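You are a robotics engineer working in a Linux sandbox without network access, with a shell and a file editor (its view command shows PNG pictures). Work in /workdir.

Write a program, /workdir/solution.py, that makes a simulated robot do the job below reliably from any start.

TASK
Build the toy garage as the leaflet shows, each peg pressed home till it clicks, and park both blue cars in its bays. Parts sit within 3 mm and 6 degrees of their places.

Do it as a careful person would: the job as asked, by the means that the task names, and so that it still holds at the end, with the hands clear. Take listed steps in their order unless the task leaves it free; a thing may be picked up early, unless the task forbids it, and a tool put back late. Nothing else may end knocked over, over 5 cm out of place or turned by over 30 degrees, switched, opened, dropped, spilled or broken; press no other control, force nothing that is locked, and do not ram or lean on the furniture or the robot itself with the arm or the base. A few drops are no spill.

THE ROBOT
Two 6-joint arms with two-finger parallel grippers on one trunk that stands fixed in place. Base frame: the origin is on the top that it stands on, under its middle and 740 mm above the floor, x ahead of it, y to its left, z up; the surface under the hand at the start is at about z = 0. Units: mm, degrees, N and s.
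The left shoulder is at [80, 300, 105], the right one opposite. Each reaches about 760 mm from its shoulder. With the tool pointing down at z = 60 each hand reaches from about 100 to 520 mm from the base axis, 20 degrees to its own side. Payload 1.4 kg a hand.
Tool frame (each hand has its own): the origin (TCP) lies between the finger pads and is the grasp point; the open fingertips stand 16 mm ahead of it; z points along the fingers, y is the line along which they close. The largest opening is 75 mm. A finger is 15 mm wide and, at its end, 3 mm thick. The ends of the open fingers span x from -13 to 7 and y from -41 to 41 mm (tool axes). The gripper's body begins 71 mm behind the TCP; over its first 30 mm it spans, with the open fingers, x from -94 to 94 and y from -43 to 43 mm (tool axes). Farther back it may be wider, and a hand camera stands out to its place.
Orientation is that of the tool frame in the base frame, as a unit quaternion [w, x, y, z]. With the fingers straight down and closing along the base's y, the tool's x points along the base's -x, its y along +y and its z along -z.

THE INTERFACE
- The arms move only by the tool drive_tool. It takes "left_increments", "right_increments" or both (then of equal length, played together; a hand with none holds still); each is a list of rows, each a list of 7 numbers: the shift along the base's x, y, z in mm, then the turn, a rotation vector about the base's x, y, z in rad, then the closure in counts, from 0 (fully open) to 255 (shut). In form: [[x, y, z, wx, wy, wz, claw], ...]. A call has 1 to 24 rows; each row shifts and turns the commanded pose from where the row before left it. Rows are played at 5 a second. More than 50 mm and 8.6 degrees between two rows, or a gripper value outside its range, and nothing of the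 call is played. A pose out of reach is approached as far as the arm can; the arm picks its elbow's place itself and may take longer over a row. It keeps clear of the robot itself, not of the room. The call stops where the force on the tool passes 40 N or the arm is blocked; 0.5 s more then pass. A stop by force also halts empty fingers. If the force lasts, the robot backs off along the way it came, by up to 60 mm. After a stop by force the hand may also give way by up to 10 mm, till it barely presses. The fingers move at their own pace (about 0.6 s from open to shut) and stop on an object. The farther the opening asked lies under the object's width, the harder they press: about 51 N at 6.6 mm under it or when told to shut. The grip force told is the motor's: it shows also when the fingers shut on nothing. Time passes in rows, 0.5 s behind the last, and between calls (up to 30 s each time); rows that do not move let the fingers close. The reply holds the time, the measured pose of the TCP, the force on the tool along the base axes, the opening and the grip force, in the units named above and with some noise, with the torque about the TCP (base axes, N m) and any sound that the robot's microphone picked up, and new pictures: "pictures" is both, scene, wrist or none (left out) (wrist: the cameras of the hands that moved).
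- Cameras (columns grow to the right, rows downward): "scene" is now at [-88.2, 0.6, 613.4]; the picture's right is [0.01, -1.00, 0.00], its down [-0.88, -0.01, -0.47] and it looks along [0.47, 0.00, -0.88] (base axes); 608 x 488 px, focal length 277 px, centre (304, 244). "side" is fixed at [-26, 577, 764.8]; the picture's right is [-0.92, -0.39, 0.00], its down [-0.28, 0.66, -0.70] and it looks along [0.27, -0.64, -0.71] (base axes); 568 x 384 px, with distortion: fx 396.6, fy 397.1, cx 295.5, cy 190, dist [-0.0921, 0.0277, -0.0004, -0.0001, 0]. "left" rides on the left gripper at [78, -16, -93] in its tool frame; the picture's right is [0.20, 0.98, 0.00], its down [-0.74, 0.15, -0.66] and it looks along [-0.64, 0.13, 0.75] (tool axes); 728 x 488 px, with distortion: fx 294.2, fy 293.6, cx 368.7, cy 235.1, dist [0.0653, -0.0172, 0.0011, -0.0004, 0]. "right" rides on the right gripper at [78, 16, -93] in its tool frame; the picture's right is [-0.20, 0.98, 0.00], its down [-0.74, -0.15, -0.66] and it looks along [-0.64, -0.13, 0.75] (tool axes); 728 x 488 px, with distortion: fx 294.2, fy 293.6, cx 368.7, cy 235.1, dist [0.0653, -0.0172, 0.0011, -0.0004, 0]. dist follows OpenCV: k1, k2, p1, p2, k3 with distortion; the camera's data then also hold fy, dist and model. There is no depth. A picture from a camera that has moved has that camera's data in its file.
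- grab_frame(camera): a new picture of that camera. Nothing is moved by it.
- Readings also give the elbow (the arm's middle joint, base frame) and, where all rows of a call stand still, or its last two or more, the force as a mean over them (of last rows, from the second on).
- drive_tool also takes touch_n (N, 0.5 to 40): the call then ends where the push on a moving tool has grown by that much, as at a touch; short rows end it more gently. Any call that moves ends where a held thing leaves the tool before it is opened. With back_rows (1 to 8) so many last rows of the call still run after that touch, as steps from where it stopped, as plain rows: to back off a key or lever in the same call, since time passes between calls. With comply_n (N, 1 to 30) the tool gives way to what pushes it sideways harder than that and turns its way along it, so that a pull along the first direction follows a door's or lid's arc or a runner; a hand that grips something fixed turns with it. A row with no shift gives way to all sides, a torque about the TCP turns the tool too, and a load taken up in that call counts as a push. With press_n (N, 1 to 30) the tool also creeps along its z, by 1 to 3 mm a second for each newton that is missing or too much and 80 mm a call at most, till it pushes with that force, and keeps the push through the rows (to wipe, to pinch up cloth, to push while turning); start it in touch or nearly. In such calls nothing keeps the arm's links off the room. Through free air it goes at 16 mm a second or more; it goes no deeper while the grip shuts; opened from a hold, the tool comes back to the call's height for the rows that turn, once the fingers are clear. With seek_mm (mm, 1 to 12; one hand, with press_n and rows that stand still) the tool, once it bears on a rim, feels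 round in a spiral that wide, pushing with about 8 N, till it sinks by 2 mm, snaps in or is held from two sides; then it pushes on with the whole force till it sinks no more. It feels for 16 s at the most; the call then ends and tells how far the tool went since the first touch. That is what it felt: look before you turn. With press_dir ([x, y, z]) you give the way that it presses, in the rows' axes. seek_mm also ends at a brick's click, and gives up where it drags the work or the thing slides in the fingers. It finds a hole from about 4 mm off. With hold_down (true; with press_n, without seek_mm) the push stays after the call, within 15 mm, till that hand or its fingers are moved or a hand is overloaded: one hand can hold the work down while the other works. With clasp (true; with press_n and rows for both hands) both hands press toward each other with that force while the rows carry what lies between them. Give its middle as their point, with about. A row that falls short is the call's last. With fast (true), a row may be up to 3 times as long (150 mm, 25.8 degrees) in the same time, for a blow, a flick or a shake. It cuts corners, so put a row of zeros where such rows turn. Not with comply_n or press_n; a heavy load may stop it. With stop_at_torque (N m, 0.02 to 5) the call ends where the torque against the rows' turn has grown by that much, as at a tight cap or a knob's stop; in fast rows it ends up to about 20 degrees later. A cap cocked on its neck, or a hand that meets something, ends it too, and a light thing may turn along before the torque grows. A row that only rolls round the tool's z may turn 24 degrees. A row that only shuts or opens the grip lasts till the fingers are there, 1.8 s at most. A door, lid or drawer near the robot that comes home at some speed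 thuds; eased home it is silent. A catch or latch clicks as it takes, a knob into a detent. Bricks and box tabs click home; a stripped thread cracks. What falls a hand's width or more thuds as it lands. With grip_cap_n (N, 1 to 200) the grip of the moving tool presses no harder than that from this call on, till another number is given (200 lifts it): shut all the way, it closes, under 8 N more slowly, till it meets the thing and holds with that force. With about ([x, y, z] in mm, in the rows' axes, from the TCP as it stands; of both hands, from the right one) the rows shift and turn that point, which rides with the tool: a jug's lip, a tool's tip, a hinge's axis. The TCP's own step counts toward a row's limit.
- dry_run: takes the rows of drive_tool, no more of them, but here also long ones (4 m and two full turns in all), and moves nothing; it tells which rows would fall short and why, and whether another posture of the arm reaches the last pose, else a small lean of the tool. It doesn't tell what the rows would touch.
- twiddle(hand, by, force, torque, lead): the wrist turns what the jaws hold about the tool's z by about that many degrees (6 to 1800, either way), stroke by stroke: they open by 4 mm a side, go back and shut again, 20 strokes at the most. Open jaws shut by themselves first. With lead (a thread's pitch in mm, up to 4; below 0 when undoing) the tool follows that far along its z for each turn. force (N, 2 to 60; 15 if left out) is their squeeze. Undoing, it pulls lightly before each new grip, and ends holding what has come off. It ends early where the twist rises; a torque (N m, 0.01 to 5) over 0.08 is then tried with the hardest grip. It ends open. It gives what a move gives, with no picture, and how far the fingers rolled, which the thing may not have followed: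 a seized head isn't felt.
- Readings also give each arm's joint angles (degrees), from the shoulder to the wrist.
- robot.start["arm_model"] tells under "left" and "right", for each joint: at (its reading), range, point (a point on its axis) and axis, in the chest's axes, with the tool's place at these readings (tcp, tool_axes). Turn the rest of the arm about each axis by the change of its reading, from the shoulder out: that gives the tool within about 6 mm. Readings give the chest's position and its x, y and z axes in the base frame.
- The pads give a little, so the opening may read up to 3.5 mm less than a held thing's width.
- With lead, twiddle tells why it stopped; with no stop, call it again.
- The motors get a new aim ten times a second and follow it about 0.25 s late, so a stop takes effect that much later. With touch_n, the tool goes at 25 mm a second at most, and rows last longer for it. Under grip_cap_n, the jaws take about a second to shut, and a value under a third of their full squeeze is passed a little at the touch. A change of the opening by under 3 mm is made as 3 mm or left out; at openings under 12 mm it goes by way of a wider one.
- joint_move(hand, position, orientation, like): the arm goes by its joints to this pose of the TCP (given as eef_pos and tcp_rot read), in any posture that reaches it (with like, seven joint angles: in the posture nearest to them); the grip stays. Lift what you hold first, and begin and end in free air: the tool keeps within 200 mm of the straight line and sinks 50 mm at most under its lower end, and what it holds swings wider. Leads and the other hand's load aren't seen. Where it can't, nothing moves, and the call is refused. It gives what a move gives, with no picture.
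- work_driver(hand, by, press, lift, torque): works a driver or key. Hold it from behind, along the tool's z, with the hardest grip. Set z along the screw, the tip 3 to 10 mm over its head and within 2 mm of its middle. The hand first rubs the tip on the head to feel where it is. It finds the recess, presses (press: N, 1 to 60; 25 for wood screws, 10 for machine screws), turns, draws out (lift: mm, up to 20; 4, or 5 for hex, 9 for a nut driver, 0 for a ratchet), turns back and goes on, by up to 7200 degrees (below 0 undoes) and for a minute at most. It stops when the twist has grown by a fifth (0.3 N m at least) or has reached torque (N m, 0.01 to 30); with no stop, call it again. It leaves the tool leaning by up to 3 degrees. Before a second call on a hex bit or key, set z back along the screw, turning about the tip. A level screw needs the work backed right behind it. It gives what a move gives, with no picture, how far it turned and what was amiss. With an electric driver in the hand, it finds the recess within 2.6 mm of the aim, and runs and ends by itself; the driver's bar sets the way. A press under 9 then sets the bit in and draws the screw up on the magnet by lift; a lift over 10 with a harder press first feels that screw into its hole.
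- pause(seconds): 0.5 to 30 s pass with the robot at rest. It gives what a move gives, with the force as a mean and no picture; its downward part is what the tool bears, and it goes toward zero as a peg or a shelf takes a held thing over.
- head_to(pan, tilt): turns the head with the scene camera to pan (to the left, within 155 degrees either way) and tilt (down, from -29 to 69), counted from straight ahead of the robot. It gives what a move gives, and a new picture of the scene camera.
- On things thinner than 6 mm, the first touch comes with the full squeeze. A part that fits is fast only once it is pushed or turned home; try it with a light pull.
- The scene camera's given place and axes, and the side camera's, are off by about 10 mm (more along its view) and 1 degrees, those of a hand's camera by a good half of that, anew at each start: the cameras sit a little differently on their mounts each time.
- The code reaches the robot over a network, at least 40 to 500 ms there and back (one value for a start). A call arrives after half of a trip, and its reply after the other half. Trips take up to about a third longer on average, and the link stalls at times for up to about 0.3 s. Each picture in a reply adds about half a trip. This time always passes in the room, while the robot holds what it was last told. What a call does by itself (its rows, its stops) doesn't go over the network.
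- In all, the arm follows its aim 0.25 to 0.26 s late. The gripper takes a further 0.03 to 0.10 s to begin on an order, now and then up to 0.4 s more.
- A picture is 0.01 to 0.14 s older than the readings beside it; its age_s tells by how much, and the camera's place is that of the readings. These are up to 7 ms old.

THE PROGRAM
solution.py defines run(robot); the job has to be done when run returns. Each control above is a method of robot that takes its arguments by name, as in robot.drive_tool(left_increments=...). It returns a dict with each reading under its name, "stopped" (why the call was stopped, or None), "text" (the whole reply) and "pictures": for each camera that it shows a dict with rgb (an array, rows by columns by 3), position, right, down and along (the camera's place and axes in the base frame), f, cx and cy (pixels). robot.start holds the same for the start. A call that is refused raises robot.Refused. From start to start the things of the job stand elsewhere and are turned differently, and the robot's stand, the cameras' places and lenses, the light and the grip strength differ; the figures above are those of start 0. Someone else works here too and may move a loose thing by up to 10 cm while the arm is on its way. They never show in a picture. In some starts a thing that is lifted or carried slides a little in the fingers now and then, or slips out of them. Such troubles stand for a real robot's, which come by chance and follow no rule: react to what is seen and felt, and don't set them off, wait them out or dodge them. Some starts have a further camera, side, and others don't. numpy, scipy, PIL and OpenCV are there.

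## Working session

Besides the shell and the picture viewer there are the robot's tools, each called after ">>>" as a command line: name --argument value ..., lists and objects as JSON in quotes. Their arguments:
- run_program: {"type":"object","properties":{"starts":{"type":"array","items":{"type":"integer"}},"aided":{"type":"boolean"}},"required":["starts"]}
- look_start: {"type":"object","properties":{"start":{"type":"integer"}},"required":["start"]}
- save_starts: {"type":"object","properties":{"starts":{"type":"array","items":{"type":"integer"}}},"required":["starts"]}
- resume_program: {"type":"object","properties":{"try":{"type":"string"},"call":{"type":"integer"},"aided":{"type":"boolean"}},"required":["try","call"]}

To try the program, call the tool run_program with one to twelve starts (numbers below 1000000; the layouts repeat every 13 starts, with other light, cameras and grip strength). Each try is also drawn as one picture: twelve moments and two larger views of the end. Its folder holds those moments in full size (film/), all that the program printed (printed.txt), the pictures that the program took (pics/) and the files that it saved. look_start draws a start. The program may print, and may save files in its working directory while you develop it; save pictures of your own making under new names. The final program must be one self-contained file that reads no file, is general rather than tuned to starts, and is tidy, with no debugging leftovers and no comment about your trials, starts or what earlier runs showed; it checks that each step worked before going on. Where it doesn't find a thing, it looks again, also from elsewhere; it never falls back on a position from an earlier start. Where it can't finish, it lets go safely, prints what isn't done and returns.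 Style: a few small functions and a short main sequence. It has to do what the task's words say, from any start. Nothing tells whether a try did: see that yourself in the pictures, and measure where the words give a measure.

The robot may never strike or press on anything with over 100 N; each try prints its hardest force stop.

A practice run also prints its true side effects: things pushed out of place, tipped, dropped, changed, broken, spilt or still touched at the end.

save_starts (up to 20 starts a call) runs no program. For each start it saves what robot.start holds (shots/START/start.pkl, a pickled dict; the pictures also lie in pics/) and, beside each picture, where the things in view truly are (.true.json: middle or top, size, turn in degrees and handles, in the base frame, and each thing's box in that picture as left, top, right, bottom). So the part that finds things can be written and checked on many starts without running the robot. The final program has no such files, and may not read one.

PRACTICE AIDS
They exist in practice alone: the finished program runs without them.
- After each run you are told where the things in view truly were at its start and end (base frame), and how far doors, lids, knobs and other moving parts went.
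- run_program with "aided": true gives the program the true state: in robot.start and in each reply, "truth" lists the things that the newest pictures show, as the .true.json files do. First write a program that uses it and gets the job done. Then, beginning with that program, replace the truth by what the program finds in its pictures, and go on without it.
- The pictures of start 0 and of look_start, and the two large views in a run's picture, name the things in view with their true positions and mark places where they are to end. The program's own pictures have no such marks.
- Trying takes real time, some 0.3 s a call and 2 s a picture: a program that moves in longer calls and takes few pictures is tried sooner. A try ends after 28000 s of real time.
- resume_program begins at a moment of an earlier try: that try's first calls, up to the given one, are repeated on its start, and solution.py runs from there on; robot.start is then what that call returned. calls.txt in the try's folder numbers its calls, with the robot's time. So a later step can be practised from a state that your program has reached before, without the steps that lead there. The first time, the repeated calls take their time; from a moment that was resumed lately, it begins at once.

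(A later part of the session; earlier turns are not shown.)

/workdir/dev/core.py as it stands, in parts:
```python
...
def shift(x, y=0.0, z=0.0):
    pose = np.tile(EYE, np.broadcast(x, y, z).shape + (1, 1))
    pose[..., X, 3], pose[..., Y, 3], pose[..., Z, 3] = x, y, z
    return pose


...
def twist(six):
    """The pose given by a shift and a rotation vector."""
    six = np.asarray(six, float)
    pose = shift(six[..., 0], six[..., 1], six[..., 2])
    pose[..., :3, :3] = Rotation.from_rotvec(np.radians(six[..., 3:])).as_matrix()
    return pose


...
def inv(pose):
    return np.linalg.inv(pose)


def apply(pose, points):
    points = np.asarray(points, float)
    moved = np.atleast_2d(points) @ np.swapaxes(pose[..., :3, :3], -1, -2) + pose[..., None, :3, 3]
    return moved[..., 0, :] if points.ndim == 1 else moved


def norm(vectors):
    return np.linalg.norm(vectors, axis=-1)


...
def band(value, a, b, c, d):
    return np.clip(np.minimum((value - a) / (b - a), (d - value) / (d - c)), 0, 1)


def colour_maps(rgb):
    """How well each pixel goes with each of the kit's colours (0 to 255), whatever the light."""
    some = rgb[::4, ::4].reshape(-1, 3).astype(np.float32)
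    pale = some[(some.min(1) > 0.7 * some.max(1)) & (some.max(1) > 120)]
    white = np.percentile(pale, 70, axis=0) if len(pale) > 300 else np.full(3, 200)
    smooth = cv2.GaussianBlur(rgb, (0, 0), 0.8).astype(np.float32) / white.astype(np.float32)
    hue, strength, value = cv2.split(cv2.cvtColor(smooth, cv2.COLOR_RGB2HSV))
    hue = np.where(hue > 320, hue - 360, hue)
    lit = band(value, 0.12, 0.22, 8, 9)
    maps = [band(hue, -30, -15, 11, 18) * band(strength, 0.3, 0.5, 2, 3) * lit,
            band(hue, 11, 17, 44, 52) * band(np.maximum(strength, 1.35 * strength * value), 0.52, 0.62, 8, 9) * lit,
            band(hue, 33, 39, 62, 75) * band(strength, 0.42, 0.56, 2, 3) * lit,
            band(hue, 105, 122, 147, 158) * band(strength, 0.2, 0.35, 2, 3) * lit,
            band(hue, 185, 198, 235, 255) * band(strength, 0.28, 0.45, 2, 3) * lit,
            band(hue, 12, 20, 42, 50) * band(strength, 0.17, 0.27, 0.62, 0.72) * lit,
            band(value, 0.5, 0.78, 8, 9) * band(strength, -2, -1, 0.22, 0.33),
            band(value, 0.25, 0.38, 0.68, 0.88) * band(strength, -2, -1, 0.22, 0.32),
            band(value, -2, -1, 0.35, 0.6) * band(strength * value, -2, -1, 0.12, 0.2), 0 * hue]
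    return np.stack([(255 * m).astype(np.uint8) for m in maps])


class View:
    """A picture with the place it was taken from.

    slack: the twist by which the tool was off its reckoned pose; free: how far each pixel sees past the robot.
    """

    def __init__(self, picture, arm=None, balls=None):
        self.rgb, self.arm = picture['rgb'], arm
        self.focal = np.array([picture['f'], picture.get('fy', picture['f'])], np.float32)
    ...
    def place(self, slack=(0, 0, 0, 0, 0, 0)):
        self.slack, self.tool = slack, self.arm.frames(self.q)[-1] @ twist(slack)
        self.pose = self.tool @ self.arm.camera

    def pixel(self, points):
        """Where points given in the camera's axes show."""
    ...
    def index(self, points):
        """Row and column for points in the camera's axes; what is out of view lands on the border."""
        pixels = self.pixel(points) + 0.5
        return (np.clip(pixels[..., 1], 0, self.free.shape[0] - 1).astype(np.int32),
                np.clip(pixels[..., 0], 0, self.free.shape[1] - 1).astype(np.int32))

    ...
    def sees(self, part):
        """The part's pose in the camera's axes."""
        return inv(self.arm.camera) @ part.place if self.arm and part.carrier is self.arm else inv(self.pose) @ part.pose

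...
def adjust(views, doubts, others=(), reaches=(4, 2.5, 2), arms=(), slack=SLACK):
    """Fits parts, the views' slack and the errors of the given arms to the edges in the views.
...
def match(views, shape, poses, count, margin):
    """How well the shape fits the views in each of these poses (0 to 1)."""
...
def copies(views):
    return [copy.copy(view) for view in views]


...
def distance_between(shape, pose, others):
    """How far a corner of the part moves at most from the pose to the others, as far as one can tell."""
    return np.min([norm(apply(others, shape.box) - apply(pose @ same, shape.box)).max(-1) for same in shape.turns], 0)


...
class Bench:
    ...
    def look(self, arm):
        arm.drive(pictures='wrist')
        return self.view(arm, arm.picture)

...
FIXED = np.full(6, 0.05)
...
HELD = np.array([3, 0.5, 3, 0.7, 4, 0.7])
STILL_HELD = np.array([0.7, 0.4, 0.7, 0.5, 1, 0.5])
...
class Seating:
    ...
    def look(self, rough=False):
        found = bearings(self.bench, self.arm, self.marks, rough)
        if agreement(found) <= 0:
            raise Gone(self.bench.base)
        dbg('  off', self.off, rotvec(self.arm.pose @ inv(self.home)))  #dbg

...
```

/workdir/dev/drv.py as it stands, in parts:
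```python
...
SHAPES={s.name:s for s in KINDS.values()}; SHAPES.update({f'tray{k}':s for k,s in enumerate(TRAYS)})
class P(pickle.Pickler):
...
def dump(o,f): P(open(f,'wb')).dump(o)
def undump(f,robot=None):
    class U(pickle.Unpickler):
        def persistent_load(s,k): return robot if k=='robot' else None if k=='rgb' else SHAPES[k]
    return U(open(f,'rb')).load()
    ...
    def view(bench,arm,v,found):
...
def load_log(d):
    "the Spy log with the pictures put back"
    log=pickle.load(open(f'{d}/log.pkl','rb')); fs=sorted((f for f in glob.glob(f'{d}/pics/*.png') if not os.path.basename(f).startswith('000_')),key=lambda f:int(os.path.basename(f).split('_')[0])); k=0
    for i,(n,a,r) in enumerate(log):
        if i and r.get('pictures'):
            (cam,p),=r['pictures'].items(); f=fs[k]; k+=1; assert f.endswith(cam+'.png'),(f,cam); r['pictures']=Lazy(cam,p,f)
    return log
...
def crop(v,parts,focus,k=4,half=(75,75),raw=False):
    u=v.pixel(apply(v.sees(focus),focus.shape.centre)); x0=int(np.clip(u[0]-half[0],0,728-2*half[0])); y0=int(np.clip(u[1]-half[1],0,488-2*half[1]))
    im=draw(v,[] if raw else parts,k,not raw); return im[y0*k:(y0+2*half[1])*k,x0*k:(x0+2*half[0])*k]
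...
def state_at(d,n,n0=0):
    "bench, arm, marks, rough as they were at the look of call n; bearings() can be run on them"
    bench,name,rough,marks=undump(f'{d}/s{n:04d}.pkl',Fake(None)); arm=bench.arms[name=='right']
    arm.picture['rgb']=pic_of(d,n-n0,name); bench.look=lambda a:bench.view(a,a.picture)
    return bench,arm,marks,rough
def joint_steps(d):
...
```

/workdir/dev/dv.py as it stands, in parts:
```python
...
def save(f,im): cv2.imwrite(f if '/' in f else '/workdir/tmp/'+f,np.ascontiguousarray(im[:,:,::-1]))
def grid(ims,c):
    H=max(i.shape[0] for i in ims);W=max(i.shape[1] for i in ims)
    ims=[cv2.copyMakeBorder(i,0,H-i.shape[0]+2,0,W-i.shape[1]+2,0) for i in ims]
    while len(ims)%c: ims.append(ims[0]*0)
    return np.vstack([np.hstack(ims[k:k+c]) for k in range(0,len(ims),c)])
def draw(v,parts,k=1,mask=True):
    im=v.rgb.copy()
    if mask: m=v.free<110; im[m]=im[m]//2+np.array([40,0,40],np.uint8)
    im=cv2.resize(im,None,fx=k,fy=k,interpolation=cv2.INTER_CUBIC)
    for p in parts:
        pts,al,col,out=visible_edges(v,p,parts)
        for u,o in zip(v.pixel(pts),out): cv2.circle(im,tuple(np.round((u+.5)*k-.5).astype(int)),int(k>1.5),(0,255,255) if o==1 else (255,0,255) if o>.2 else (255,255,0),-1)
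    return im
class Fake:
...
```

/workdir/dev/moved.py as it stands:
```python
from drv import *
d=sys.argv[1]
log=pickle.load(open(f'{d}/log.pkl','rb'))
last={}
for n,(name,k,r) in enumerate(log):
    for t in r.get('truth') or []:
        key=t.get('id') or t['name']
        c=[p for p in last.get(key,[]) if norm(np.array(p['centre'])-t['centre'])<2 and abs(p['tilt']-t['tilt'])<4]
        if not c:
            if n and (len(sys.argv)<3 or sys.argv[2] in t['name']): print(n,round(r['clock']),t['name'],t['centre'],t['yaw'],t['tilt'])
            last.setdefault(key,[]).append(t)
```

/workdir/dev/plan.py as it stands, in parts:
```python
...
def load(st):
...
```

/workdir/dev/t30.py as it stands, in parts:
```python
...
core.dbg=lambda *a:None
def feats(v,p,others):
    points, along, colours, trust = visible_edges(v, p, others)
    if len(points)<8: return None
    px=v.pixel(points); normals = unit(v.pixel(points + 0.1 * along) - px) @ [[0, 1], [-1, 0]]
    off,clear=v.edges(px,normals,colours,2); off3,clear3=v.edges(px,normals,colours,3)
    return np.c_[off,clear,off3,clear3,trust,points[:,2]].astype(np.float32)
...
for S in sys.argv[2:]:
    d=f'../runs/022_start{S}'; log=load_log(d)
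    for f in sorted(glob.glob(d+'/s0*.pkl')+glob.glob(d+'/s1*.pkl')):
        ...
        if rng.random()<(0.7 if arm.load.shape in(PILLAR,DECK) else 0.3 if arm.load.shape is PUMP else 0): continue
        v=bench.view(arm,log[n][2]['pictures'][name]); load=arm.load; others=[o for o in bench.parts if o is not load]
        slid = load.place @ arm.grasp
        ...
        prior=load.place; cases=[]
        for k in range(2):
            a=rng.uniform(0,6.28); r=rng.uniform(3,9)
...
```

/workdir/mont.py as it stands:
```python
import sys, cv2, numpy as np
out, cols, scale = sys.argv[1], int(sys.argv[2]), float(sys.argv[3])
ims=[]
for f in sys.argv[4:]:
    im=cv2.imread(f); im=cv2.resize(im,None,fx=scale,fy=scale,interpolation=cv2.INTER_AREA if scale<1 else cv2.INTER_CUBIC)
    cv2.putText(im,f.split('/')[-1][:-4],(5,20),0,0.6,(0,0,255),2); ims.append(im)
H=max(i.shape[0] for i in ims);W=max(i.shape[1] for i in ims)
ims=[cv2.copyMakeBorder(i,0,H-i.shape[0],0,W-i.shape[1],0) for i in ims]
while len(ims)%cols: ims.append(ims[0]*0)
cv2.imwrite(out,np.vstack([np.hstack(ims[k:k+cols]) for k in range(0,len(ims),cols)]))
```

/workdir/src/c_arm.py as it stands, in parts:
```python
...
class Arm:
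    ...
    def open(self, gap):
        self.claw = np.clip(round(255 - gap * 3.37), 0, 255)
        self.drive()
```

```bash
cd /workdir/dev; sed -i 's/if rng.random()<(0.7.*continue/if rng.random()<(0.4 if arm.load.shape in(PILLAR,) else 0): continue/; s/for k in range(2):/for k in range(4):/' t30.py; (python t30.py a 1 2 6 13 & python t30.py b 8 10 11; wait); cat > t31.py <<'E'
from drv import *
D=pickle.load(open('../tmp/t30_a.pkl','rb'))+pickle.load(open('../tmp/t30_b.pkl','rb'))
def dist(S,a,b): return norm(apply(a,S.box)-apply(b,S.box)).max()
def old(h): return h[1][0]*min(1,h[1][1]/25)
def mk(fn): return lambda h: -1 if h[2] is None else fn(*h[2].T)*min(1,len(h[2])/30)
scores={'old':old,
 'any2':mk(lambda o,c,o3,c3,t,z:(c>0).mean()),
 'any2o':mk(lambda o,c,o3,c3,t,z:(c>0)[t!=np.float32(.4)].mean()),
 'soft':mk(lambda o,c,o3,c3,t,z:((c>0)/(1+(o/1.5)**2)).mean()),
 'softw':mk(lambda o,c,o3,c3,t,z:((c>0)/(1+(o/1.5)**2)*np.where(t==np.float32(.4),.5,1)).sum()/np.where(t==np.float32(.4),.5,1).sum()),
 'sqrtc':mk(lambda o,c,o3,c3,t,z:(np.sqrt(c)/(1+(o/1.5)**2)).mean()),
 'c':mk(lambda o,c,o3,c3,t,z:(c/(1+(o/1.5)**2)).mean()),
 'any3':mk(lambda o,c,o3,c3,t,z:((c3>0)/(1+(o3/2)**2)).mean())}
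from collections import Counter
print(Counter(d[2] for d in D))
refs={}
for S,n,name,cases in D:
    allh=[h for c in cases for h in c[1]]; still=cases[0][1][0]; best=max(allh,key=scores['soft'])
    refs[S,n]=best if scores['soft'](best)>scores['soft'](still)+0.12 else still
    if refs[S,n] is not still and dist(SHAPES[name],best[0],still[0])>2: print('ref moved',S,n,name,round(scores['soft'](still),2),round(scores['soft'](best),2),round(dist(SHAPES[name],best[0],still[0]),1))
for hs in ([0,2,3],[0,1,2,3],[0,4,5],[0,1,4,5]):
  for sn,sc in scores.items():
    row=[]
    for pen in (0.03,0.06,0.1):
        false=miss=0; m=Counter()
        for S,n,name,cases in D:
            for k,(prior,hyp) in enumerate(cases):
                h=max(hs,key=lambda j:sc(hyp[j])-pen*bool(j)); e=dist(SHAPES[name],hyp[h][0],refs[S,n][0])
                if k==0: false+=e>2.5
                else: miss+=e>2.5; m[name]+=e>2.5
        row.append((false,miss))
    print(hs,sn,[(int(a),int(b)) for a,b in row],{k:int(v) for k,v in m.items()} if sn=='soft' else '')
E
python t31.py
```

```text
114
143
Counter({'pillar': 99, 'pump': 71, 'deck': 55, 'car': 12, 'railing': 8, 'lamp': 6, 'ramp': 3, 'sign': 3})
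ref moved 1 179 pump 0.39 0.76 24.9
ref moved 1 182 pump 0.53 0.85 20.1
ref moved 1 201 pump 0.48 0.9 4.9
ref moved 1 343 pillar 0.81 0.98 15.7
ref moved 2 331 pillar 0.54 0.82 5.5
ref moved 2 435 deck 0.32 0.69 7.0
ref moved 2 464 deck 0.48 0.71 5.0
ref moved 2 489 deck 0.48 0.7 7.6
ref moved 6 252 pillar 0.68 0.89 3.9
ref moved 6 508 deck 0.26 0.74 10.4
ref moved 13 220 pillar 0.56 0.89 6.7
ref moved 13 224 pillar 0.67 0.91 8.5
ref moved 13 258 pillar 0.66 0.83 4.0
ref moved 13 385 ramp 0.34 0.7 6.6
ref moved 13 389 ramp 0.57 0.75 2.4
ref moved 13 688 car 0.3 0.84 16.7
ref moved 8 185 pump 0.58 0.78 4.0
ref moved 8 282 pillar 0.74 0.89 3.6
ref moved 8 381 pillar 0.68 0.91 2.1
ref moved 10 170 pump 0.6 0.9 9.0
ref moved 10 413 pillar 0.71 0.87 3.6
ref moved 10 501 deck 0.37 0.72 6.1
ref moved 10 525 deck 0.6 0.74 3.5
ref moved 10 546 deck 0.54 0.74 3.9
ref moved 11 365 pillar 0.62 0.83 3.5
ref moved 11 565 pillar 0.73 0.87 6.6
ref moved 11 690 pillar 0.72 0.86 6.6
ref moved 11 824 pillar 0.59 0.93 5.7
ref moved 11 918 pillar 0.36 0.88 7.9
ref moved 11 923 pillar 0.53 0.91 6.1
[0, 2, 3] old [(34, 320), (28, 326), (23, 329)] 
[0, 2, 3] any2 [(26, 310), (19, 317), (18, 334)] 
[0, 2, 3] any2o [(27, 310), (18, 317), (18, 336)] 
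[0, 2, 3] soft [(23, 299), (19, 303), (18, 319)] {'pump': 50, 'pillar': 152, 'deck': 74, 'ramp': 8, 'sign': 7, 'lamp': 10, 'car': 10, 'railing': 8}
[0, 2, 3] softw [(22, 292), (19, 300), (18, 313)] 
[0, 2, 3] sqrtc [(27, 298), (19, 308), (18, 324)] 
[0, 2, 3] c [(27, 305), (19, 312), (19, 329)] 
[0, 2, 3] any3 [(24, 297), (18, 305), (18, 321)] 
[0, 1, 2, 3] old [(29, 285), (23, 290), (21, 297)] 
[0, 1, 2, 3] any2 [(18, 279), (12, 291), (11, 309)] 
[0, 1, 2, 3] any2o [(19, 281), (11, 292), (12, 316)] 
[0, 1, 2, 3] soft [(15, 255), (12, 259), (10, 284)] {'pump': 45, 'pillar': 134, 'deck': 67, 'ramp': 8, 'sign': 4, 'lamp': 10, 'car': 8, 'railing': 8}
[0, 1, 2, 3] softw [(14, 246), (11, 255), (11, 277)] 
[0, 1, 2, 3] sqrtc [(23, 258), (11, 266), (10, 290)] 
[0, 1, 2, 3] c [(24, 261), (12, 273), (12, 296)] 
[0, 1, 2, 3] any3 [(17, 256), (11, 264), (10, 284)] 
[0, 4, 5] old [(31, 242), (23, 245), (18, 254)] 
[0, 4, 5] any2 [(24, 239), (18, 248), (15, 269)] 
[0, 4, 5] any2o [(23, 245), (17, 253), (15, 273)] 
[0, 4, 5] soft [(23, 229), (15, 236), (12, 251)] {'pump': 43, 'pillar': 134, 'deck': 42, 'ramp': 6, 'sign': 5, 'lamp': 5, 'car': 9, 'railing': 7}
[0, 4, 5] softw [(22, 232), (15, 239), (13, 249)] 
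[0, 4, 5] sqrtc [(26, 234), (16, 240), (13, 256)] 
[0, 4, 5] c [(28, 238), (17, 247), (14, 265)] 
[0, 4, 5] any3 [(21, 232), (13, 237), (13, 255)] 
[0, 1, 4, 5] old [(27, 226), (20, 231), (16, 237)] 
[0, 1, 4, 5] any2 [(15, 224), (10, 235), (9, 256)] 
[0, 1, 4, 5] any2o [(16, 229), (10, 241), (10, 265)] 
[0, 1, 4, 5] soft [(16, 203), (10, 209), (7, 232)] {'pump': 40, 'pillar': 123, 'deck': 38, 'ramp': 6, 'sign': 3, 'lamp': 5, 'car': 9, 'railing': 8}
[0, 1, 4, 5] softw [(15, 205), (9, 213), (8, 230)] 
[0, 1, 4, 5] sqrtc [(23, 214), (10, 220), (8, 243)] 
[0, 1, 4, 5] c [(24, 214), (12, 226), (11, 250)] 
[0, 1, 4, 5] any3 [(15, 209), (8, 216), (8, 237)] 
```

```bash
cd /workdir/dev; cat > t32.py <<'E'
exec(open('t31.py').read().split("for hs in")[0].replace("print('ref","0 and print('ref"))
m=Counter(); t=Counter(); bad=[]
for S,n,name,cases in D:
    for k,(prior,hyp) in enumerate(cases[1:]):
        e=min(dist(SHAPES[name],h[0],refs[S,n][0]) for h in hyp); m[name]+=int(e>2.5); t[name]+=1
        if e>2.5: bad.append((S,n,k+1,name,round(float(e),1)))
print(m,t); print(bad[::6])
pickle.dump({k:v[0] for k,v in refs.items()},open('../tmp/t32_refs.pkl','wb'))
ims=[]
for S,n in (('1',179),('1',343),('13',220),('11',918),('10',170),('2',331),('11',565),('11',824)):
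    d=f'../runs/022_start{S}'; bench,arm,marks,rough=state_at(d,n); v=bench.look(arm); load=arm.load; p=copy.copy(load); p.place=refs[S,n][0]
    a=crop(v,[load],load,2,(60,120)); im=draw(v,[p],2);  u=v.pixel(apply(v.sees(load),load.shape.centre)); x0=int(np.clip(u[0]-60,0,728-120)); y0=int(np.clip(u[1]-120,0,488-240))
    ims+=[a,im[y0*2:(y0+240)*2,x0*2:(x0+120)*2]]; print(S,n,six(load.place@arm.grasp),six(p.place@arm.grasp))
save('m.jpg',grid(ims,8))
E
python t32.py
```

```text
Counter({'pillar': 99, 'pump': 71, 'deck': 55, 'car': 12, 'railing': 8, 'lamp': 6, 'ramp': 3, 'sign': 3})
Counter({'pillar': 64, 'pump': 32, 'deck': 25, 'ramp': 6, 'lamp': 3, 'railing': 3, 'car': 2, 'sign': 1}) Counter({'pillar': 297, 'pump': 213, 'deck': 165, 'car': 36, 'railing': 24, 'lamp': 18, 'ramp': 9, 'sign': 9})
[('1', 114, 2, 'pump', 9.5), ('1', 179, 3, 'pump', 32.2), ('1', 256, 3, 'pillar', 7.9), ('1', 413, 2, 'pillar', 3.6), ('2', 153, 1, 'pump', 10.5), ('2', 299, 3, 'pillar', 5.1), ('2', 489, 2, 'deck', 2.9), ('6', 294, 3, 'pillar', 4.9), ('13', 224, 1, 'pillar', 6.2), ('13', 392, 1, 'ramp', 18.8), ('13', 496, 2, 'lamp', 7.9), ('8', 125, 1, 'pump', 4.0), ('8', 247, 2, 'pillar', 4.6), ('8', 290, 3, 'pillar', 4.1), ('8', 582, 1, 'deck', 2.9), ('10', 176, 2, 'pump', 6.2), ('10', 433, 2, 'pillar', 3.9), ('11', 136, 3, 'pump', 7.3), ('11', 368, 1, 'pillar', 3.3), ('11', 824, 2, 'pillar', 3.4), ('11', 923, 1, 'pillar', 12.1), ('11', 1054, 2, 'deck', 5.5), ('11', 1068, 1, 'deck', 17.1)]
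1 179 [17.92 15.3  -2.36 -2.69  5.42  1.84] [-0.73  0.1   5.98  0.26 -4.61 -0.57]
1 343 [-0.84 -0.05 -0.75 -0.62 -0.27 -0.32] [ -5.62  -1.21  -1.75   0.46 -10.01  -0.15]
13 220 [-0.19  0.26 -0.15  0.03 -0.09  0.09] [-1.74 -0.85  5.61  0.43  1.96 -0.55]
11 918 [ 0.35  1.58  3.14 -0.52 -1.08  0.32] [-1.57 -0.85  6.42  0.22  8.13  1.32]
10 170 [ 1.12 -1.72 -1.63  0.    0.35  0.06] [-2.63 -0.2  -9.42 -0.99 -1.19 -0.58]
2 331 [ 0.58  0.45  0.48 -0.31  0.09 -0.25] [-1.5  -0.17 -3.24 -2.35  1.42 -1.92]
11 565 [ 0.52  0.07 -0.33  0.78 -6.09  0.18] [-1.31  0.21 -4.35 -0.03 -1.8   0.28]
11 824 [ 0.83 -0.83  0.04  0.66  1.08  0.1 ] [-3.23 -0.07  4.34  1.09  2.08  0.59]
```

View /workdir/tmp/m.jpg

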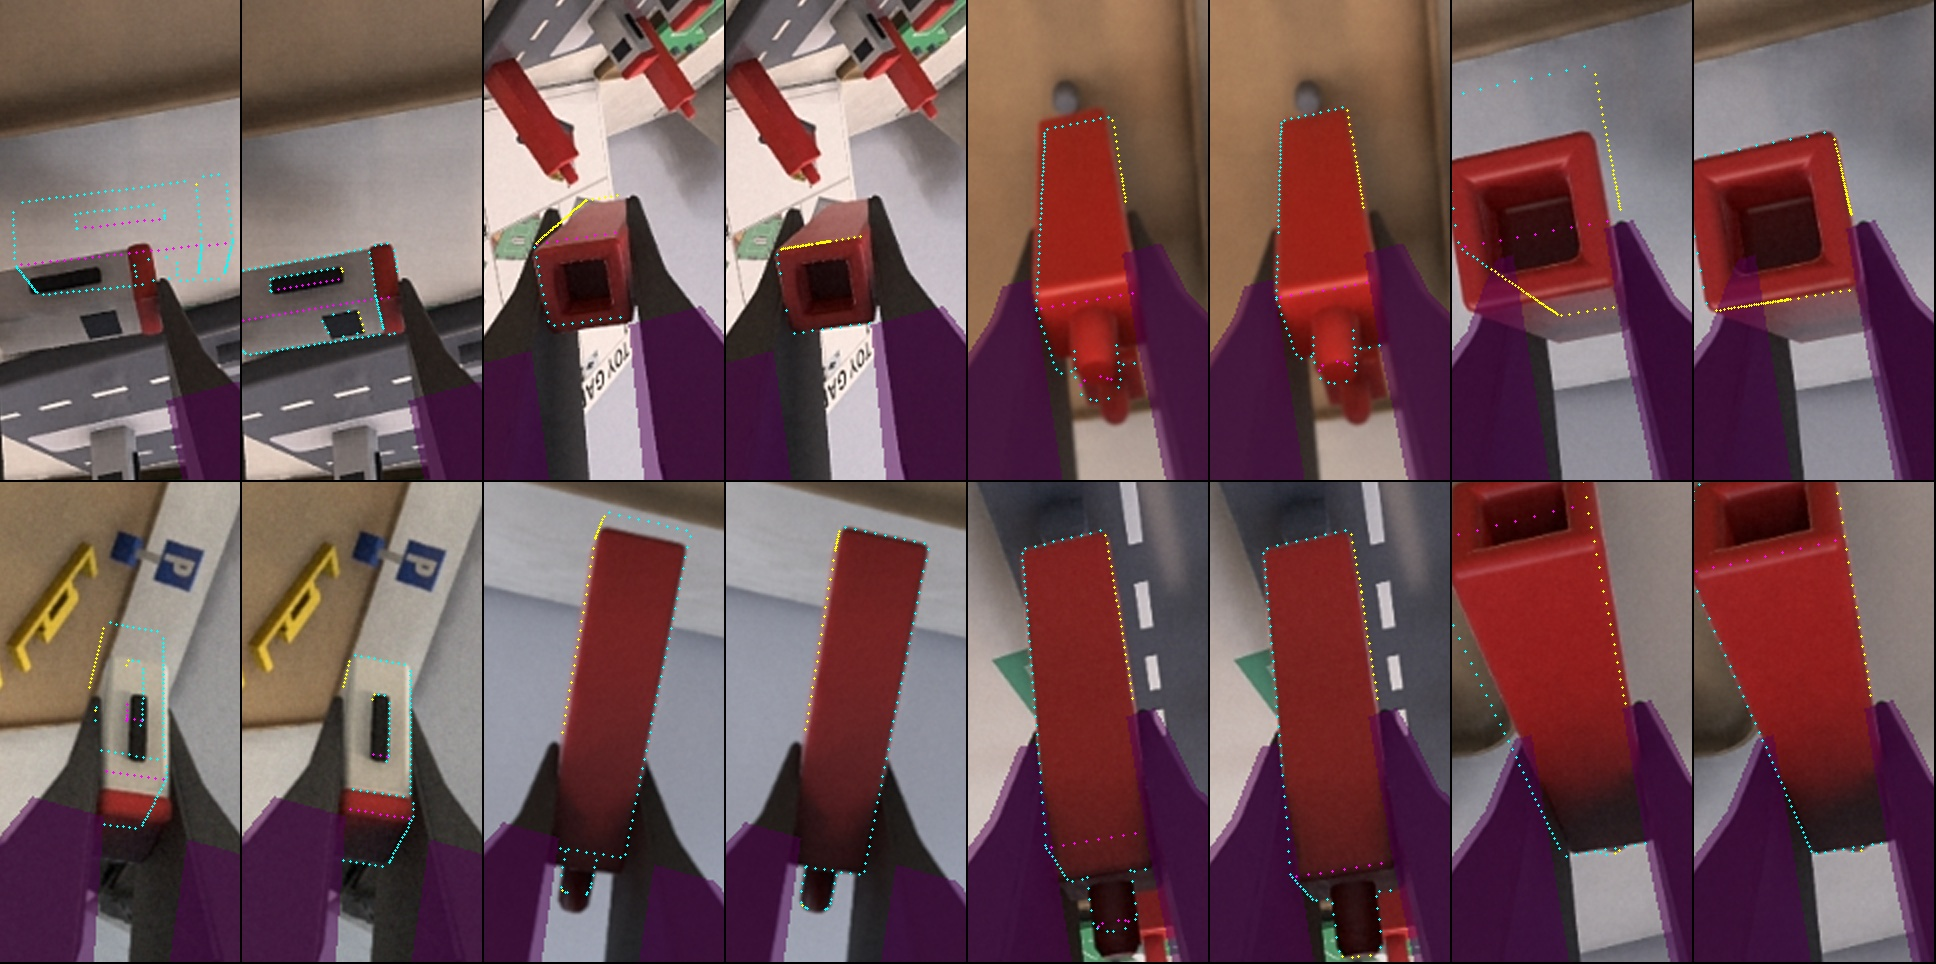

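```bash
cd /workdir; grep -n "\[179\]" -B12 runs/022_start1/out.txt | cut -c1-190; cd dev; cat > t33.py <<'E'
from drv import *
core.dbg=lambda *a:None
exec('def feats'+open('t30.py').read().split('def feats')[1].split('out=[]')[0])
D={(S,n):cases for f in 'ab' for S,n,name,cases in pickle.load(open(f'../tmp/t30_{f}.pkl','rb'))}
src=open('core.py').read(); i=src.index('def colour_maps'); j=src.index('class View')
if 'lit' in sys.argv[1]: exec(src[i:j].replace('band(strength, 0.3, 0.5, 2, 3) * lit','band(strength, 0.2, 0.4, 2, 3) * band(value, 0.05, 0.1, 8, 9)'),core.__dict__)
def guesses(views,part,spread,most=3):
    pivot = shift(*apply(part.place, part.shape.centre)); frame=part.pose @ inv(part.place)
    moves=np.random.default_rng(0).normal(size=(2500,6))*2*spread*(spread>2.6)
    places=pivot@twist(moves)@inv(pivot)@part.place
    places=places[np.argsort(-match(views,part.shape,frame@places,50,2))[:300]]
    places=places[np.argsort(-match(views,part.shape,frame@places,160,1.2))]
    for _ in range(most):
        if len(places):
            yield places[0]
            places=places[distance_between(part.shape,places[0],places)>5]
out=[]
for S in sys.argv[2:]:
    d=f'../runs/022_start{S}'; log=load_log(d)
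    for (S2,n),old in D.items():
        if S2!=S: continue
        bench,name,rough,marks=undump(f'{d}/s{n:04d}.pkl',Fake(None)); arm=bench.arms[name=='right']
        v=bench.view(arm,log[n][2]['pictures'][name]); load=arm.load; others=[o for o in bench.parts if o is not load]; cases=[]
        for prior,_ in old:
            load.place=prior; hyp=[]
            for place,doubts,reaches in [(prior,STILL_HELD,(3,2,2)),(prior,HELD,(8,5,3,2))]+[(g,HELD,(6,4,2,2)) for g in guesses([v],load,HELD,4)]:
                p=copy.copy(load); p.place=place
                sh=adjust(copies([v]),{p:doubts},others,reaches,slack=FIXED)[p]
                hyp.append((p.place,sh,feats(v,p,others)))
            cases.append((prior,hyp+hyp[:1]*(6-len(hyp))))
        out.append((S,n,load.shape.name,cases))
pickle.dump(out,open(f'../tmp/t33_{sys.argv[1]}.pkl','wb')); print(len(out))
E
cat > t34.py <<'E'
exec(open('t31.py').read().split("for hs in")[0].replace("print('ref","0 and print('ref"))
for tag in sys.argv[1:]:
  D=pickle.load(open(f'../tmp/t33_{tag}a.pkl','rb'))+pickle.load(open(f'../tmp/t33_{tag}b.pkl','rb'))
  print(tag,'oracle',sum(min(dist(SHAPES[name],h[0],refs[S,n][0]) for h in hyp)>2.5 for S,n,name,cases in D for p,hyp in cases[1:]))
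  for hs in ([0,2],[0,2,3],[0,1,2,3],[0,1,2,3,4,5]):
    for sn in ('softw','any3'):
      sc=scores[sn]; row=[]
      for pen in (0.03,0.06,0.1):
        false=miss=big=0; m=Counter()
        for S,n,name,cases in D:
            for k,(prior,hyp) in enumerate(cases):
                h=max(hs,key=lambda j:sc(hyp[j])-pen*bool(j)); e=dist(SHAPES[name],hyp[h][0],refs[S,n][0])
                if k==0: false+=e>2.5
                else: miss+=e>2.5; big+=e>5; m[name]+=e>2.5
        row.append((int(false),int(miss),int(big)))
      print(hs,sn,row,{k:int(v) for k,v in m.items()} if sn=='softw' else '')
E
time (for t in x lit; do (python t33.py ${t}a 1 2 6 13 & python t33.py ${t}b 8 10 11; wait); done); python t34.py x lit
```

```text
51-  press 10 [-0.64  0.02  1.59] [ 1.6 -0.1 14.1]
52-    [154] left  {'heard': 'snap'}
53-  press 17 [-0.31  0.3   0.27] [ 0.  -0.1 19.6]
54-== checkpoint 159 pump cpu 54 clock 279.6
55-pick pump [384.67  33.27  10.67] right 706 [-0.02  0.26 -0.96]
56-      track pump 113 [0.89 0.89 0.89]
57-    [165] look right [-0.92  1.29  0.46 -0.08  0.09 -0.04] base:0.79/289 pillar:0.97/115 railing:1.00/51 pump:0.89/115 lamp:1.00/15 lamp:0.95/97 tray:0.90/30
58-      track pump 116 [0.8  0.8  0.79]
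59-    [168] look right [ 0.79 -2.5  -0.38  0.06  0.03  0.25] base:0.76/272 pillar:0.95/115 railing:0.98/61 pump:0.80/112 lamp:1.00/10 lamp:0.98/108 tray:0.70/30
60-  at grasp [ 4.23  2.88 -6.8  -0.46  0.4   0.85] [-2.9 -3.6  8.6]
61-  gap 44.0 45 [ 0.  -1.   0.9]
62-      track pump 137 [0.3  0.36 0.43]
63:    [179] look right [0 0 0 0 0 0]  slid [ 8.31  0.53 -7.2  -0.35  1.07 -0.7 ]
114
143
114
143
Counter({'pillar': 99, 'pump': 71, 'deck': 55, 'car': 12, 'railing': 8, 'lamp': 6, 'ramp': 3, 'sign': 3})
x oracle 63
[0, 2] softw [(20, 207, 110), (16, 213, 111), (15, 229, 117)] {'pump': 34, 'pillar': 120, 'deck': 48, 'ramp': 6, 'sign': 1, 'lamp': 9, 'car': 6, 'railing': 5}
[0, 2] any3 [(18, 211, 113), (15, 219, 114), (16, 236, 121)] 
[0, 2, 3] softw [(21, 179, 82), (16, 186, 85), (14, 201, 90)] {'pump': 30, 'pillar': 95, 'deck': 48, 'ramp': 6, 'sign': 2, 'lamp': 6, 'car': 7, 'railing': 7}
[0, 2, 3] any3 [(20, 184, 86), (16, 193, 87), (15, 209, 96)] 
[0, 1, 2, 3] softw [(15, 166, 70), (10, 174, 75), (9, 192, 80)] {'pump': 29, 'pillar': 92, 'deck': 42, 'ramp': 6, 'sign': 2, 'lamp': 6, 'car': 7, 'railing': 8}
[0, 1, 2, 3] any3 [(15, 170, 74), (10, 180, 77), (9, 196, 84)] 
[0, 1, 2, 3, 4, 5] softw [(22, 161, 65), (11, 170, 70), (10, 186, 74)] {'pump': 24, 'pillar': 86, 'deck': 48, 'ramp': 4, 'sign': 2, 'lamp': 6, 'car': 7, 'railing': 9}
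[0, 1, 2, 3, 4, 5] any3 [(19, 161, 68), (13, 169, 70), (10, 187, 79)] 
lit oracle 64
[0, 2] softw [(16, 199, 86), (12, 207, 92), (12, 220, 97)] {'pump': 32, 'pillar': 113, 'deck': 48, 'ramp': 6, 'sign': 1, 'lamp': 9, 'car': 6, 'railing': 5}
[0, 2] any3 [(13, 200, 88), (13, 208, 91), (11, 223, 99)] 
[0, 2, 3] softw [(19, 182, 71), (11, 189, 75), (9, 202, 79)] {'pump': 26, 'pillar': 100, 'deck': 48, 'ramp': 6, 'sign': 2, 'lamp': 6, 'car': 7, 'railing': 7}
[0, 2, 3] any3 [(15, 178, 73), (12, 186, 75), (12, 204, 87)] 
[0, 1, 2, 3] softw [(18, 169, 63), (10, 176, 67), (8, 192, 71)] {'pump': 25, 'pillar': 96, 'deck': 42, 'ramp': 6, 'sign': 2, 'lamp': 6, 'car': 7, 'railing': 8}
[0, 1, 2, 3] any3 [(13, 159, 64), (9, 168, 67), (8, 189, 77)] 
[0, 1, 2, 3, 4, 5] softw [(22, 171, 69), (16, 179, 73), (8, 194, 78)] {'pump': 24, 'pillar': 94, 'deck': 48, 'ramp': 4, 'sign': 2, 'lamp': 6, 'car': 7, 'railing': 9}
[0, 1, 2, 3, 4, 5] any3 [(21, 157, 65), (16, 165, 68), (15, 184, 77)] 
real	2m18.991s
user	4m5.971s
sys	0m0.696s
```

```bash
cd /workdir; grep -n "at grasp" runs/022_start*/out.txt | python -c "
import sys,re,numpy as np
for l in sys.stdin:
    a=[float(x) for x in re.findall(r'-?\d+\.?\d*',l.split('grasp')[1])]
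    if np.linalg.norm(a[6:])>3.3 or max(map(abs,a[:3]))>2.4: print(l.rstrip())"; cd dev; cat > q2.py <<'E'
from drv import *
d='../runs/'+sys.argv[1]; a0,a1=map(int,sys.argv[2:4])
for n,a,aims,q0,q1,r in joint_steps(d):
    if a0<=n<=a1:
        print(n,a,'from',q0,r[a+'_eef_pos'],r[a+'_ft_force']); 
        if np.ptp(aims,axis=0).max()>0: print(np.unique(aims.round(2),axis=0,return_index=True)[0][np.argsort(np.unique(aims.round(2),axis=0,return_index=True)[1])][-6:],'->',q1)
E
python q2.py 022_start1 166 176; python moved.py ../runs/022_start1 pump | grep "^1[67]"; cd ..;python mont.py tmp/m.jpg 2 1 runs/022_start1/v0165.jpg runs/022_start1/v0168.jpg
```

```text
runs/022_start1/out.txt:60:  at grasp [ 4.23  2.88 -6.8  -0.46  0.4   0.85] [-2.9 -3.6  8.6]
runs/022_start1/out.txt:223:  at grasp [-0.33 -0.62 -0.51 -0.08 -0.19  0.22] [-2.7  2.1 -0.2]
runs/022_start10/out.txt:10:  at grasp [ 2.36 -2.8  -1.29  0.28  0.52 -0.59] [-3.5 -1.8  5.5]
runs/022_start10/out.txt:21:  at grasp [-6.09  5.1   1.16 -0.23 -1.18  0.42] [0.8 0.1 0.7]
runs/022_start11/out.txt:44:  at grasp [-6.33  4.47 -6.75 -1.21 -2.36  0.06] [  4.1 -21.6   1.8]
runs/022_start11/out.txt:165:  at grasp [ -8.93   4.39 -17.83  -4.16  -3.62   1.11] [ 5.6 -2.4  9.2]
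runs/022_start11/out.txt:561:  at grasp [-0.38 -1.71 -2.94  0.55  1.04 -0.32] [-2.9  1.8 -0.9]
runs/022_start11/out.txt:739:  at grasp [ 2.39 -1.49 -2.85  0.18  0.61  0.08] [-3.2  2.9  8.7]
runs/022_start13/out.txt:479:  at grasp [ 0.87  1.8  -4.19 -0.22  0.35  0.06] [-0.8  3.   4.9]
runs/022_start2/out.txt:118:  at grasp [ 7.24 -4.14  5.39  1.18  0.62 -1.01] [ 1.9 -0.5  0.5]
runs/022_start2/out.txt:146:  at grasp [ 2.66 -0.36  1.98 -0.1  -0.36  0.14] [1.  0.8 1.2]
runs/022_start2/out.txt:227:  at grasp [-2.41 -1.01 -1.54  0.15 -0.69 -0.28] [-0.8 -0.4 -0.2]
runs/022_start6/out.txt:228:  at grasp [-1.24  2.44 -2.08 -0.62 -0.25  0.02] [-1.5 -1.1 -0.9]
runs/022_start8/out.txt:133:  at grasp [ 8.09 -3.08  8.15  0.45  1.12 -0.6 ] [-0.3  0.  -0.5]
runs/022_start8/out.txt:161:  at grasp [-3.44 -1.34 -3.39  0.32 -0.28 -0.1 ] [-1.   1.8 -0.3]
167 right from [ 43.12  37.82  61.83  69.17  13.59 -41.68] [381.7, 25.5, 51.5] [0.3, 0.0, 1.5]
[[ 42.92  37.99  61.89  69.18  14.14 -42.17]
 [ 43.55  38.88  64.38  65.92  14.72 -41.32]
 [ 43.72  39.36  65.97  63.97  14.82 -41.33]
 [ 43.89  39.93  67.4   62.08  14.91 -41.33]
 [ 44.06  40.59  68.69  60.25  15.01 -41.33]] -> [ 43.79  39.5   67.26  61.37  14.16 -41.61]
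168 right from [ 43.79  39.5   67.26  61.37  14.16 -41.61] [381.6, 25.5, 51.4] [-0.4, 0.2, 1.3]
169 right from [ 43.8   39.48  67.32  61.33  14.15 -41.6 ] [375.4, 25.1, 47.3] [0.4, 0.6, 0.6]
[[ 44.06  40.59  68.69  60.25  15.01 -41.33]
 [ 43.67  39.55  68.69  61.01  15.19 -41.58]
 [ 43.67  39.55  70.18  61.01  16.74 -41.58]] -> [ 43.58  39.56  68.18  61.5   16.1  -41.6 ]
170 right from [ 43.58  39.56  68.18  61.5   16.1  -41.6 ] [373.6, 21.8, 43.6] [-0.1, 0.0, -0.3]
[[ 43.67  39.55  70.18  61.01  16.74 -41.58]
 [ 43.45  39.62  70.18  61.19  15.58 -41.58]
 [ 43.45  39.62  70.64  61.19  15.21 -41.58]] -> [ 43.48  39.64  68.83  61.64  16.01 -41.7 ]
172 right from [ 43.48  39.64  68.83  61.64  16.01 -41.7 ] [369.8, 22.8, 31.2] [1.5, 0.7, 5.0]
[[ 43.45  39.62  70.64  61.19  15.21 -41.58]
 [ 44.45  38.6   73.08  56.99  15.01 -40.36]
 [ 44.86  38.42  75.5   53.57  14.5  -39.87]] -> [ 44.32  38.36  73.78  56.72  14.61 -40.2 ]
174 right from [ 44.32  38.36  73.78  56.72  14.61 -40.2 ] [371.0, 22.2, 30.8] [-0.7, -0.9, 8.4]
[[ 44.86  38.42  75.5   53.57  14.5  -39.87]
 [ 44.19  38.43  75.5   53.57  15.45 -40.81]
 [ 44.19  38.43  76.91  50.3   16.6  -41.38]] -> [ 44.12  38.08  74.37  56.05  14.73 -40.27]
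175 right from [ 44.12  38.08  74.37  56.05  14.73 -40.27] [371.6, 22.5, 30.9] [-2.9, -3.6, 8.6]
[[ 44.19  38.43  76.91  50.3   16.6  -41.38]
 [ 43.99  38.97  74.92  50.3   16.6  -41.38]
 [ 43.99  39.75  74.92  48.49  17.64 -41.89]] -> [ 43.94  38.18  74.21  56.05  15.15 -40.25]
176 right from [ 43.94  38.18  74.21  56.05  15.15 -40.25] [389.6, 45.9, 31.2] [0.0, -1.0, 0.9]
[[ 43.99  39.75  74.92  48.49  17.64 -41.89]] -> [ 43.92  38.54  74.45  48.87  16.93 -41.46]
176 305 fuel pump [394.0, 57.0, 10.0] -89.0 93
178 307 fuel pump [391.0, 54.0, 35.0] -89.0 92
179 308 fuel pump [392.0, 55.0, 37.0] -89.0 92
```

View /workdir/tmp/m.jpg

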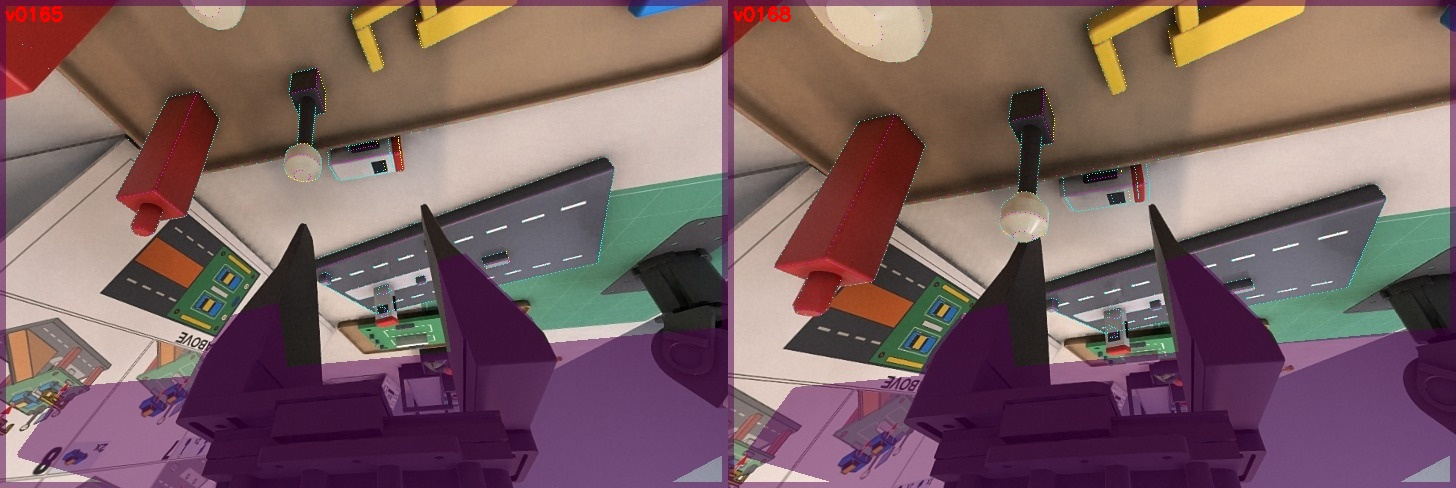

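```bash
cd /workdir; sed -n 113,120p runs/022_start2/out.txt | cut -c1-150;  sed -n 129,135p runs/022_start8/out.txt | cut -c1-150; sed -n 17,23p runs/022_start10/out.txt | cut -c1-150
```

```text
pick pillar [465.46 -68.88  45.39] left 90 [ 0.02 -0.51 -0.86]
      track pillar 73 [0.97 0.97 0.75]
    [234] look left [ 0.33  0.24  1.94  0.1   0.7  -0.21] pillar:0.97/33 pillar:0.97/71 lamp:0.98/90 lamp:0.99/104 pillar:1.00/16 tray:0.98/46
      track pillar 47 [1.   0.98 0.96]
    [237] look left [ 0.48  0.87 -0.52 -0.    0.24 -0.16] pillar:1.00/8 pillar:1.00/54 lamp:0.91/107 lamp:0.88/119 pillar:1.00/7 tray:0.97/34
  at grasp [ 7.24 -4.14  5.39  1.18  0.62 -1.01] [ 1.9 -0.5  0.5]
  gap 17.3 18 [-0.9  0.6 -0.6]
      track pillar 43 [0.63 0.64 0.67]
      track pillar 73 [0.99 0.99 0.71]
    [270] look left [ 2.42 -0.42  1.16 -0.03  0.75 -0.19] pillar:0.94/34 lamp:0.98/104 pillar:1.00/37 lamp:0.87/31 pillar:0.99/71 tray:0.96/49
      track pillar 71 [0.96 0.92 0.87]
    [273] look left [-0.81  0.29 -0.36  0.57  0.55  0.01] pillar:0.97/31 lamp:0.95/123 pillar:1.00/30 lamp:0.43/21 pillar:0.96/71 tray:0.78/45
  at grasp [ 8.09 -3.08  8.15  0.45  1.12 -0.6 ] [-0.3  0.  -0.5]
  gap 17.0 18 [ 1.2 -2.6  0.3]
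      track pillar 67 [0.95 0.87 0.85]
      track pump 119 [0.99 0.92 0.92]
    [106] look right [ 2.15 -1.11  1.24 -0.54  0.4   0.09] pillar:0.96/80 pillar:1.00/37 pillar:1.00/23 sign:1.00/154 railing:0.97/65 pump:0.96/117 la
      track pump 161 [0.54 0.87 0.42]
    [109] look right [-0.03  0.06  0.01 -0.16 -0.04  0.01] pillar:1.00/51 pillar:1.00/45 pillar:1.00/11 sign:1.00/134 railing:0.92/61 pump:0.94/71 lam
  at grasp [-6.09  5.1   1.16 -0.23 -1.18  0.42] [0.8 0.1 0.7]
  gap 25.7 22 [0.6 1.1 0.9]
a pump is not where it was
```

```bash
cd /workdir/dev; python q2.py 022_start2 238 245; python q2.py 022_start8 274 280; python q2.py 022_start10 110 116
```

```text
238 left from [-38.2   51.    47.91  56.83 -24.33  46.9 ] [462.1, -72.8, 53.5] [0.3, -0.2, 0.2]
[[-38.7   52.59  46.56  56.38 -24.89  46.44]
 [-38.7   52.59  48.06  56.82 -23.72  46.35]
 [-39.35  52.96  48.06  56.82 -23.12  45.81]] -> [-38.84  52.15  47.54  56.95 -23.91  46.48]
239 left from [-38.84  52.15  47.54  56.95 -23.91  46.48] [462.7, -71.5, 64.0] [-2.9, 2.0, -0.7]
[[-39.35  52.96  48.06  56.82 -23.12  45.81]
 [-38.9   52.22  46.79  57.81 -23.81  47.02]
 [-38.9   52.22  45.66  58.93 -23.81  47.48]] -> [-38.72  51.84  45.77  58.82 -23.93  47.21]
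241 left from [-38.72  51.84  45.77  58.82 -23.93  47.21] [462.5, -81.3, 40.1] [-3.2, 2.7, -1.1]
[[-38.9   52.22  45.66  58.93 -23.81  47.48]
 [-39.62  53.99  44.95  57.19 -22.97  45.89]
 [-39.95  55.15  44.44  56.72 -22.71  45.48]
 [-40.28  56.38  43.8   56.33 -22.45  45.07]] -> [-39.69  55.12  44.9   57.1  -23.21  46.13]
242 left from [-39.69  55.12  44.9   57.1  -23.21  46.13] [466.5, -84.1, 46.7] [1.8, -0.5, 0.4]
[[-40.28  56.38  43.8   56.33 -22.45  45.07]
 [-39.75  55.19  43.8   56.8  -23.71  45.99]
 [-39.75  55.19  43.61  56.8  -24.16  45.99]] -> [-39.53  55.31  43.41  57.19 -23.58  45.97]
243 left from [-39.53  55.31  43.41  57.19 -23.58  45.97] [459.6, -77.6, 32.8] [1.9, -0.5, 0.5]
[[-39.75  55.19  43.61  56.8  -24.16  45.99]
 [-39.59  55.38  44.85  56.88 -23.51  45.28]
 [-39.59  55.38  45.84  56.88 -23.51  44.76]] -> [-39.43  55.43  45.71  57.3  -23.59  45.45]
244 left from [-39.43  55.43  45.71  57.3  -23.59  45.45] [462.4, -78.0, 33.0] [-0.9, 0.6, -0.6]
274 left from [-39.42  52.32  38.03  62.97 -24.4   44.28] [462.7, -83.0, 92.9] [-1.9, 0.3, 0.0]
[[-39.71  53.95  36.43  62.43 -25.28  43.77]
 [-39.45  53.95  37.5   63.13 -24.26  44.1 ]
 [-39.45  54.63  37.5   63.13 -24.26  44.1 ]] -> [-39.36  53.27  37.3   63.19 -24.41  44.39]
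276 left from [-39.36  53.27  37.3   63.19 -24.41  44.39] [459.7, -92.8, 73.0] [1.1, -0.8, 1.2]
[[-39.45  54.63  37.5   63.13 -24.26  44.1 ]
 [-40.34  55.06  38.92  60.74 -22.96  42.93]
 [-40.91  55.68  39.8   59.19 -22.35  42.41]] -> [-40.71  53.95  40.43  59.34 -22.9   42.96]
277 left from [-40.71  53.95  40.43  59.34 -22.9   42.96] [464.5, -94.9, 84.6] [-1.9, 1.6, -0.5]
[[-40.91  55.68  39.8   59.19 -22.35  42.41]
 [-40.68  54.33  38.61  59.74 -22.21  42.89]
 [-40.68  54.33  38.28  59.74 -22.02  42.89]] -> [-40.63  53.47  39.24  59.14 -22.64  43.06]
278 left from [-40.63  53.47  39.24  59.14 -22.64  43.06] [458.8, -89.6, 63.2] [-0.3, 0.0, -0.5]
[[-40.68  54.33  38.28  59.74 -22.02  42.89]
 [-40.61  53.84  39.41  58.69 -22.65  42.99]
 [-40.61  53.84  41.19  58.29 -22.65  42.99]] -> [-40.59  54.    42.25  58.55 -22.67  43.06]
279 left from [-40.59  54.    42.25  58.55 -22.67  43.06] [460.8, -90.2, 63.8] [1.2, -2.6, 0.3]
111 right from [ 36.03   1.21 124.11  29.25 -21.08  35.9 ] [350.5, -134.0, 44.2] [0.2, 0.0, 0.9]
[[ 35.93   2.16 122.88  28.52 -22.02  35.52]
 [ 36.17   1.11 124.64  28.39 -22.02  35.36]
 [ 36.17   1.11 126.    26.55 -22.42  34.83]] -> [ 36.19   1.05 125.04  27.36 -21.61  35.36]
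112 right from [ 36.19   1.05 125.04  27.36 -21.61  35.36] [349.1, -134.1, 41.5] [-0.7, -0.9, 0.5]
[[ 36.17   1.11 126.    26.55 -22.42  34.83]
 [ 36.34   1.91 124.98  28.21 -21.71  36.07]
 [ 36.34   2.41 124.98  28.73 -21.71  36.47]] -> [ 36.29   1.55 124.96  27.68 -21.6   35.59]
114 right from [ 36.29   1.55 124.96  27.68 -21.6   35.59] [353.8, -139.0, 26.2] [-3.9, -0.4, 7.8]
[[ 36.34   2.41 124.98  28.73 -21.71  36.47]
 [ 35.13   3.51 126.93  23.84 -20.63  33.95]
 [ 34.46   4.71 128.07  20.77 -20.24  33.07]] -> [ 34.98   3.56 126.57  24.02 -20.79  33.21]
115 right from [ 34.98   3.56 126.57  24.02 -20.79  33.21] [363.8, -132.9, 26.1] [-1.0, 1.2, 1.8]
[[ 34.46   4.71 128.07  20.77 -20.24  33.07]
 [ 35.12   4.71 126.51  20.77 -21.59  33.92]
 [ 35.12   5.56 126.51  19.25 -22.28  34.76]] -> [ 35.04   4.47 126.42  21.09 -21.36  34.11]
```

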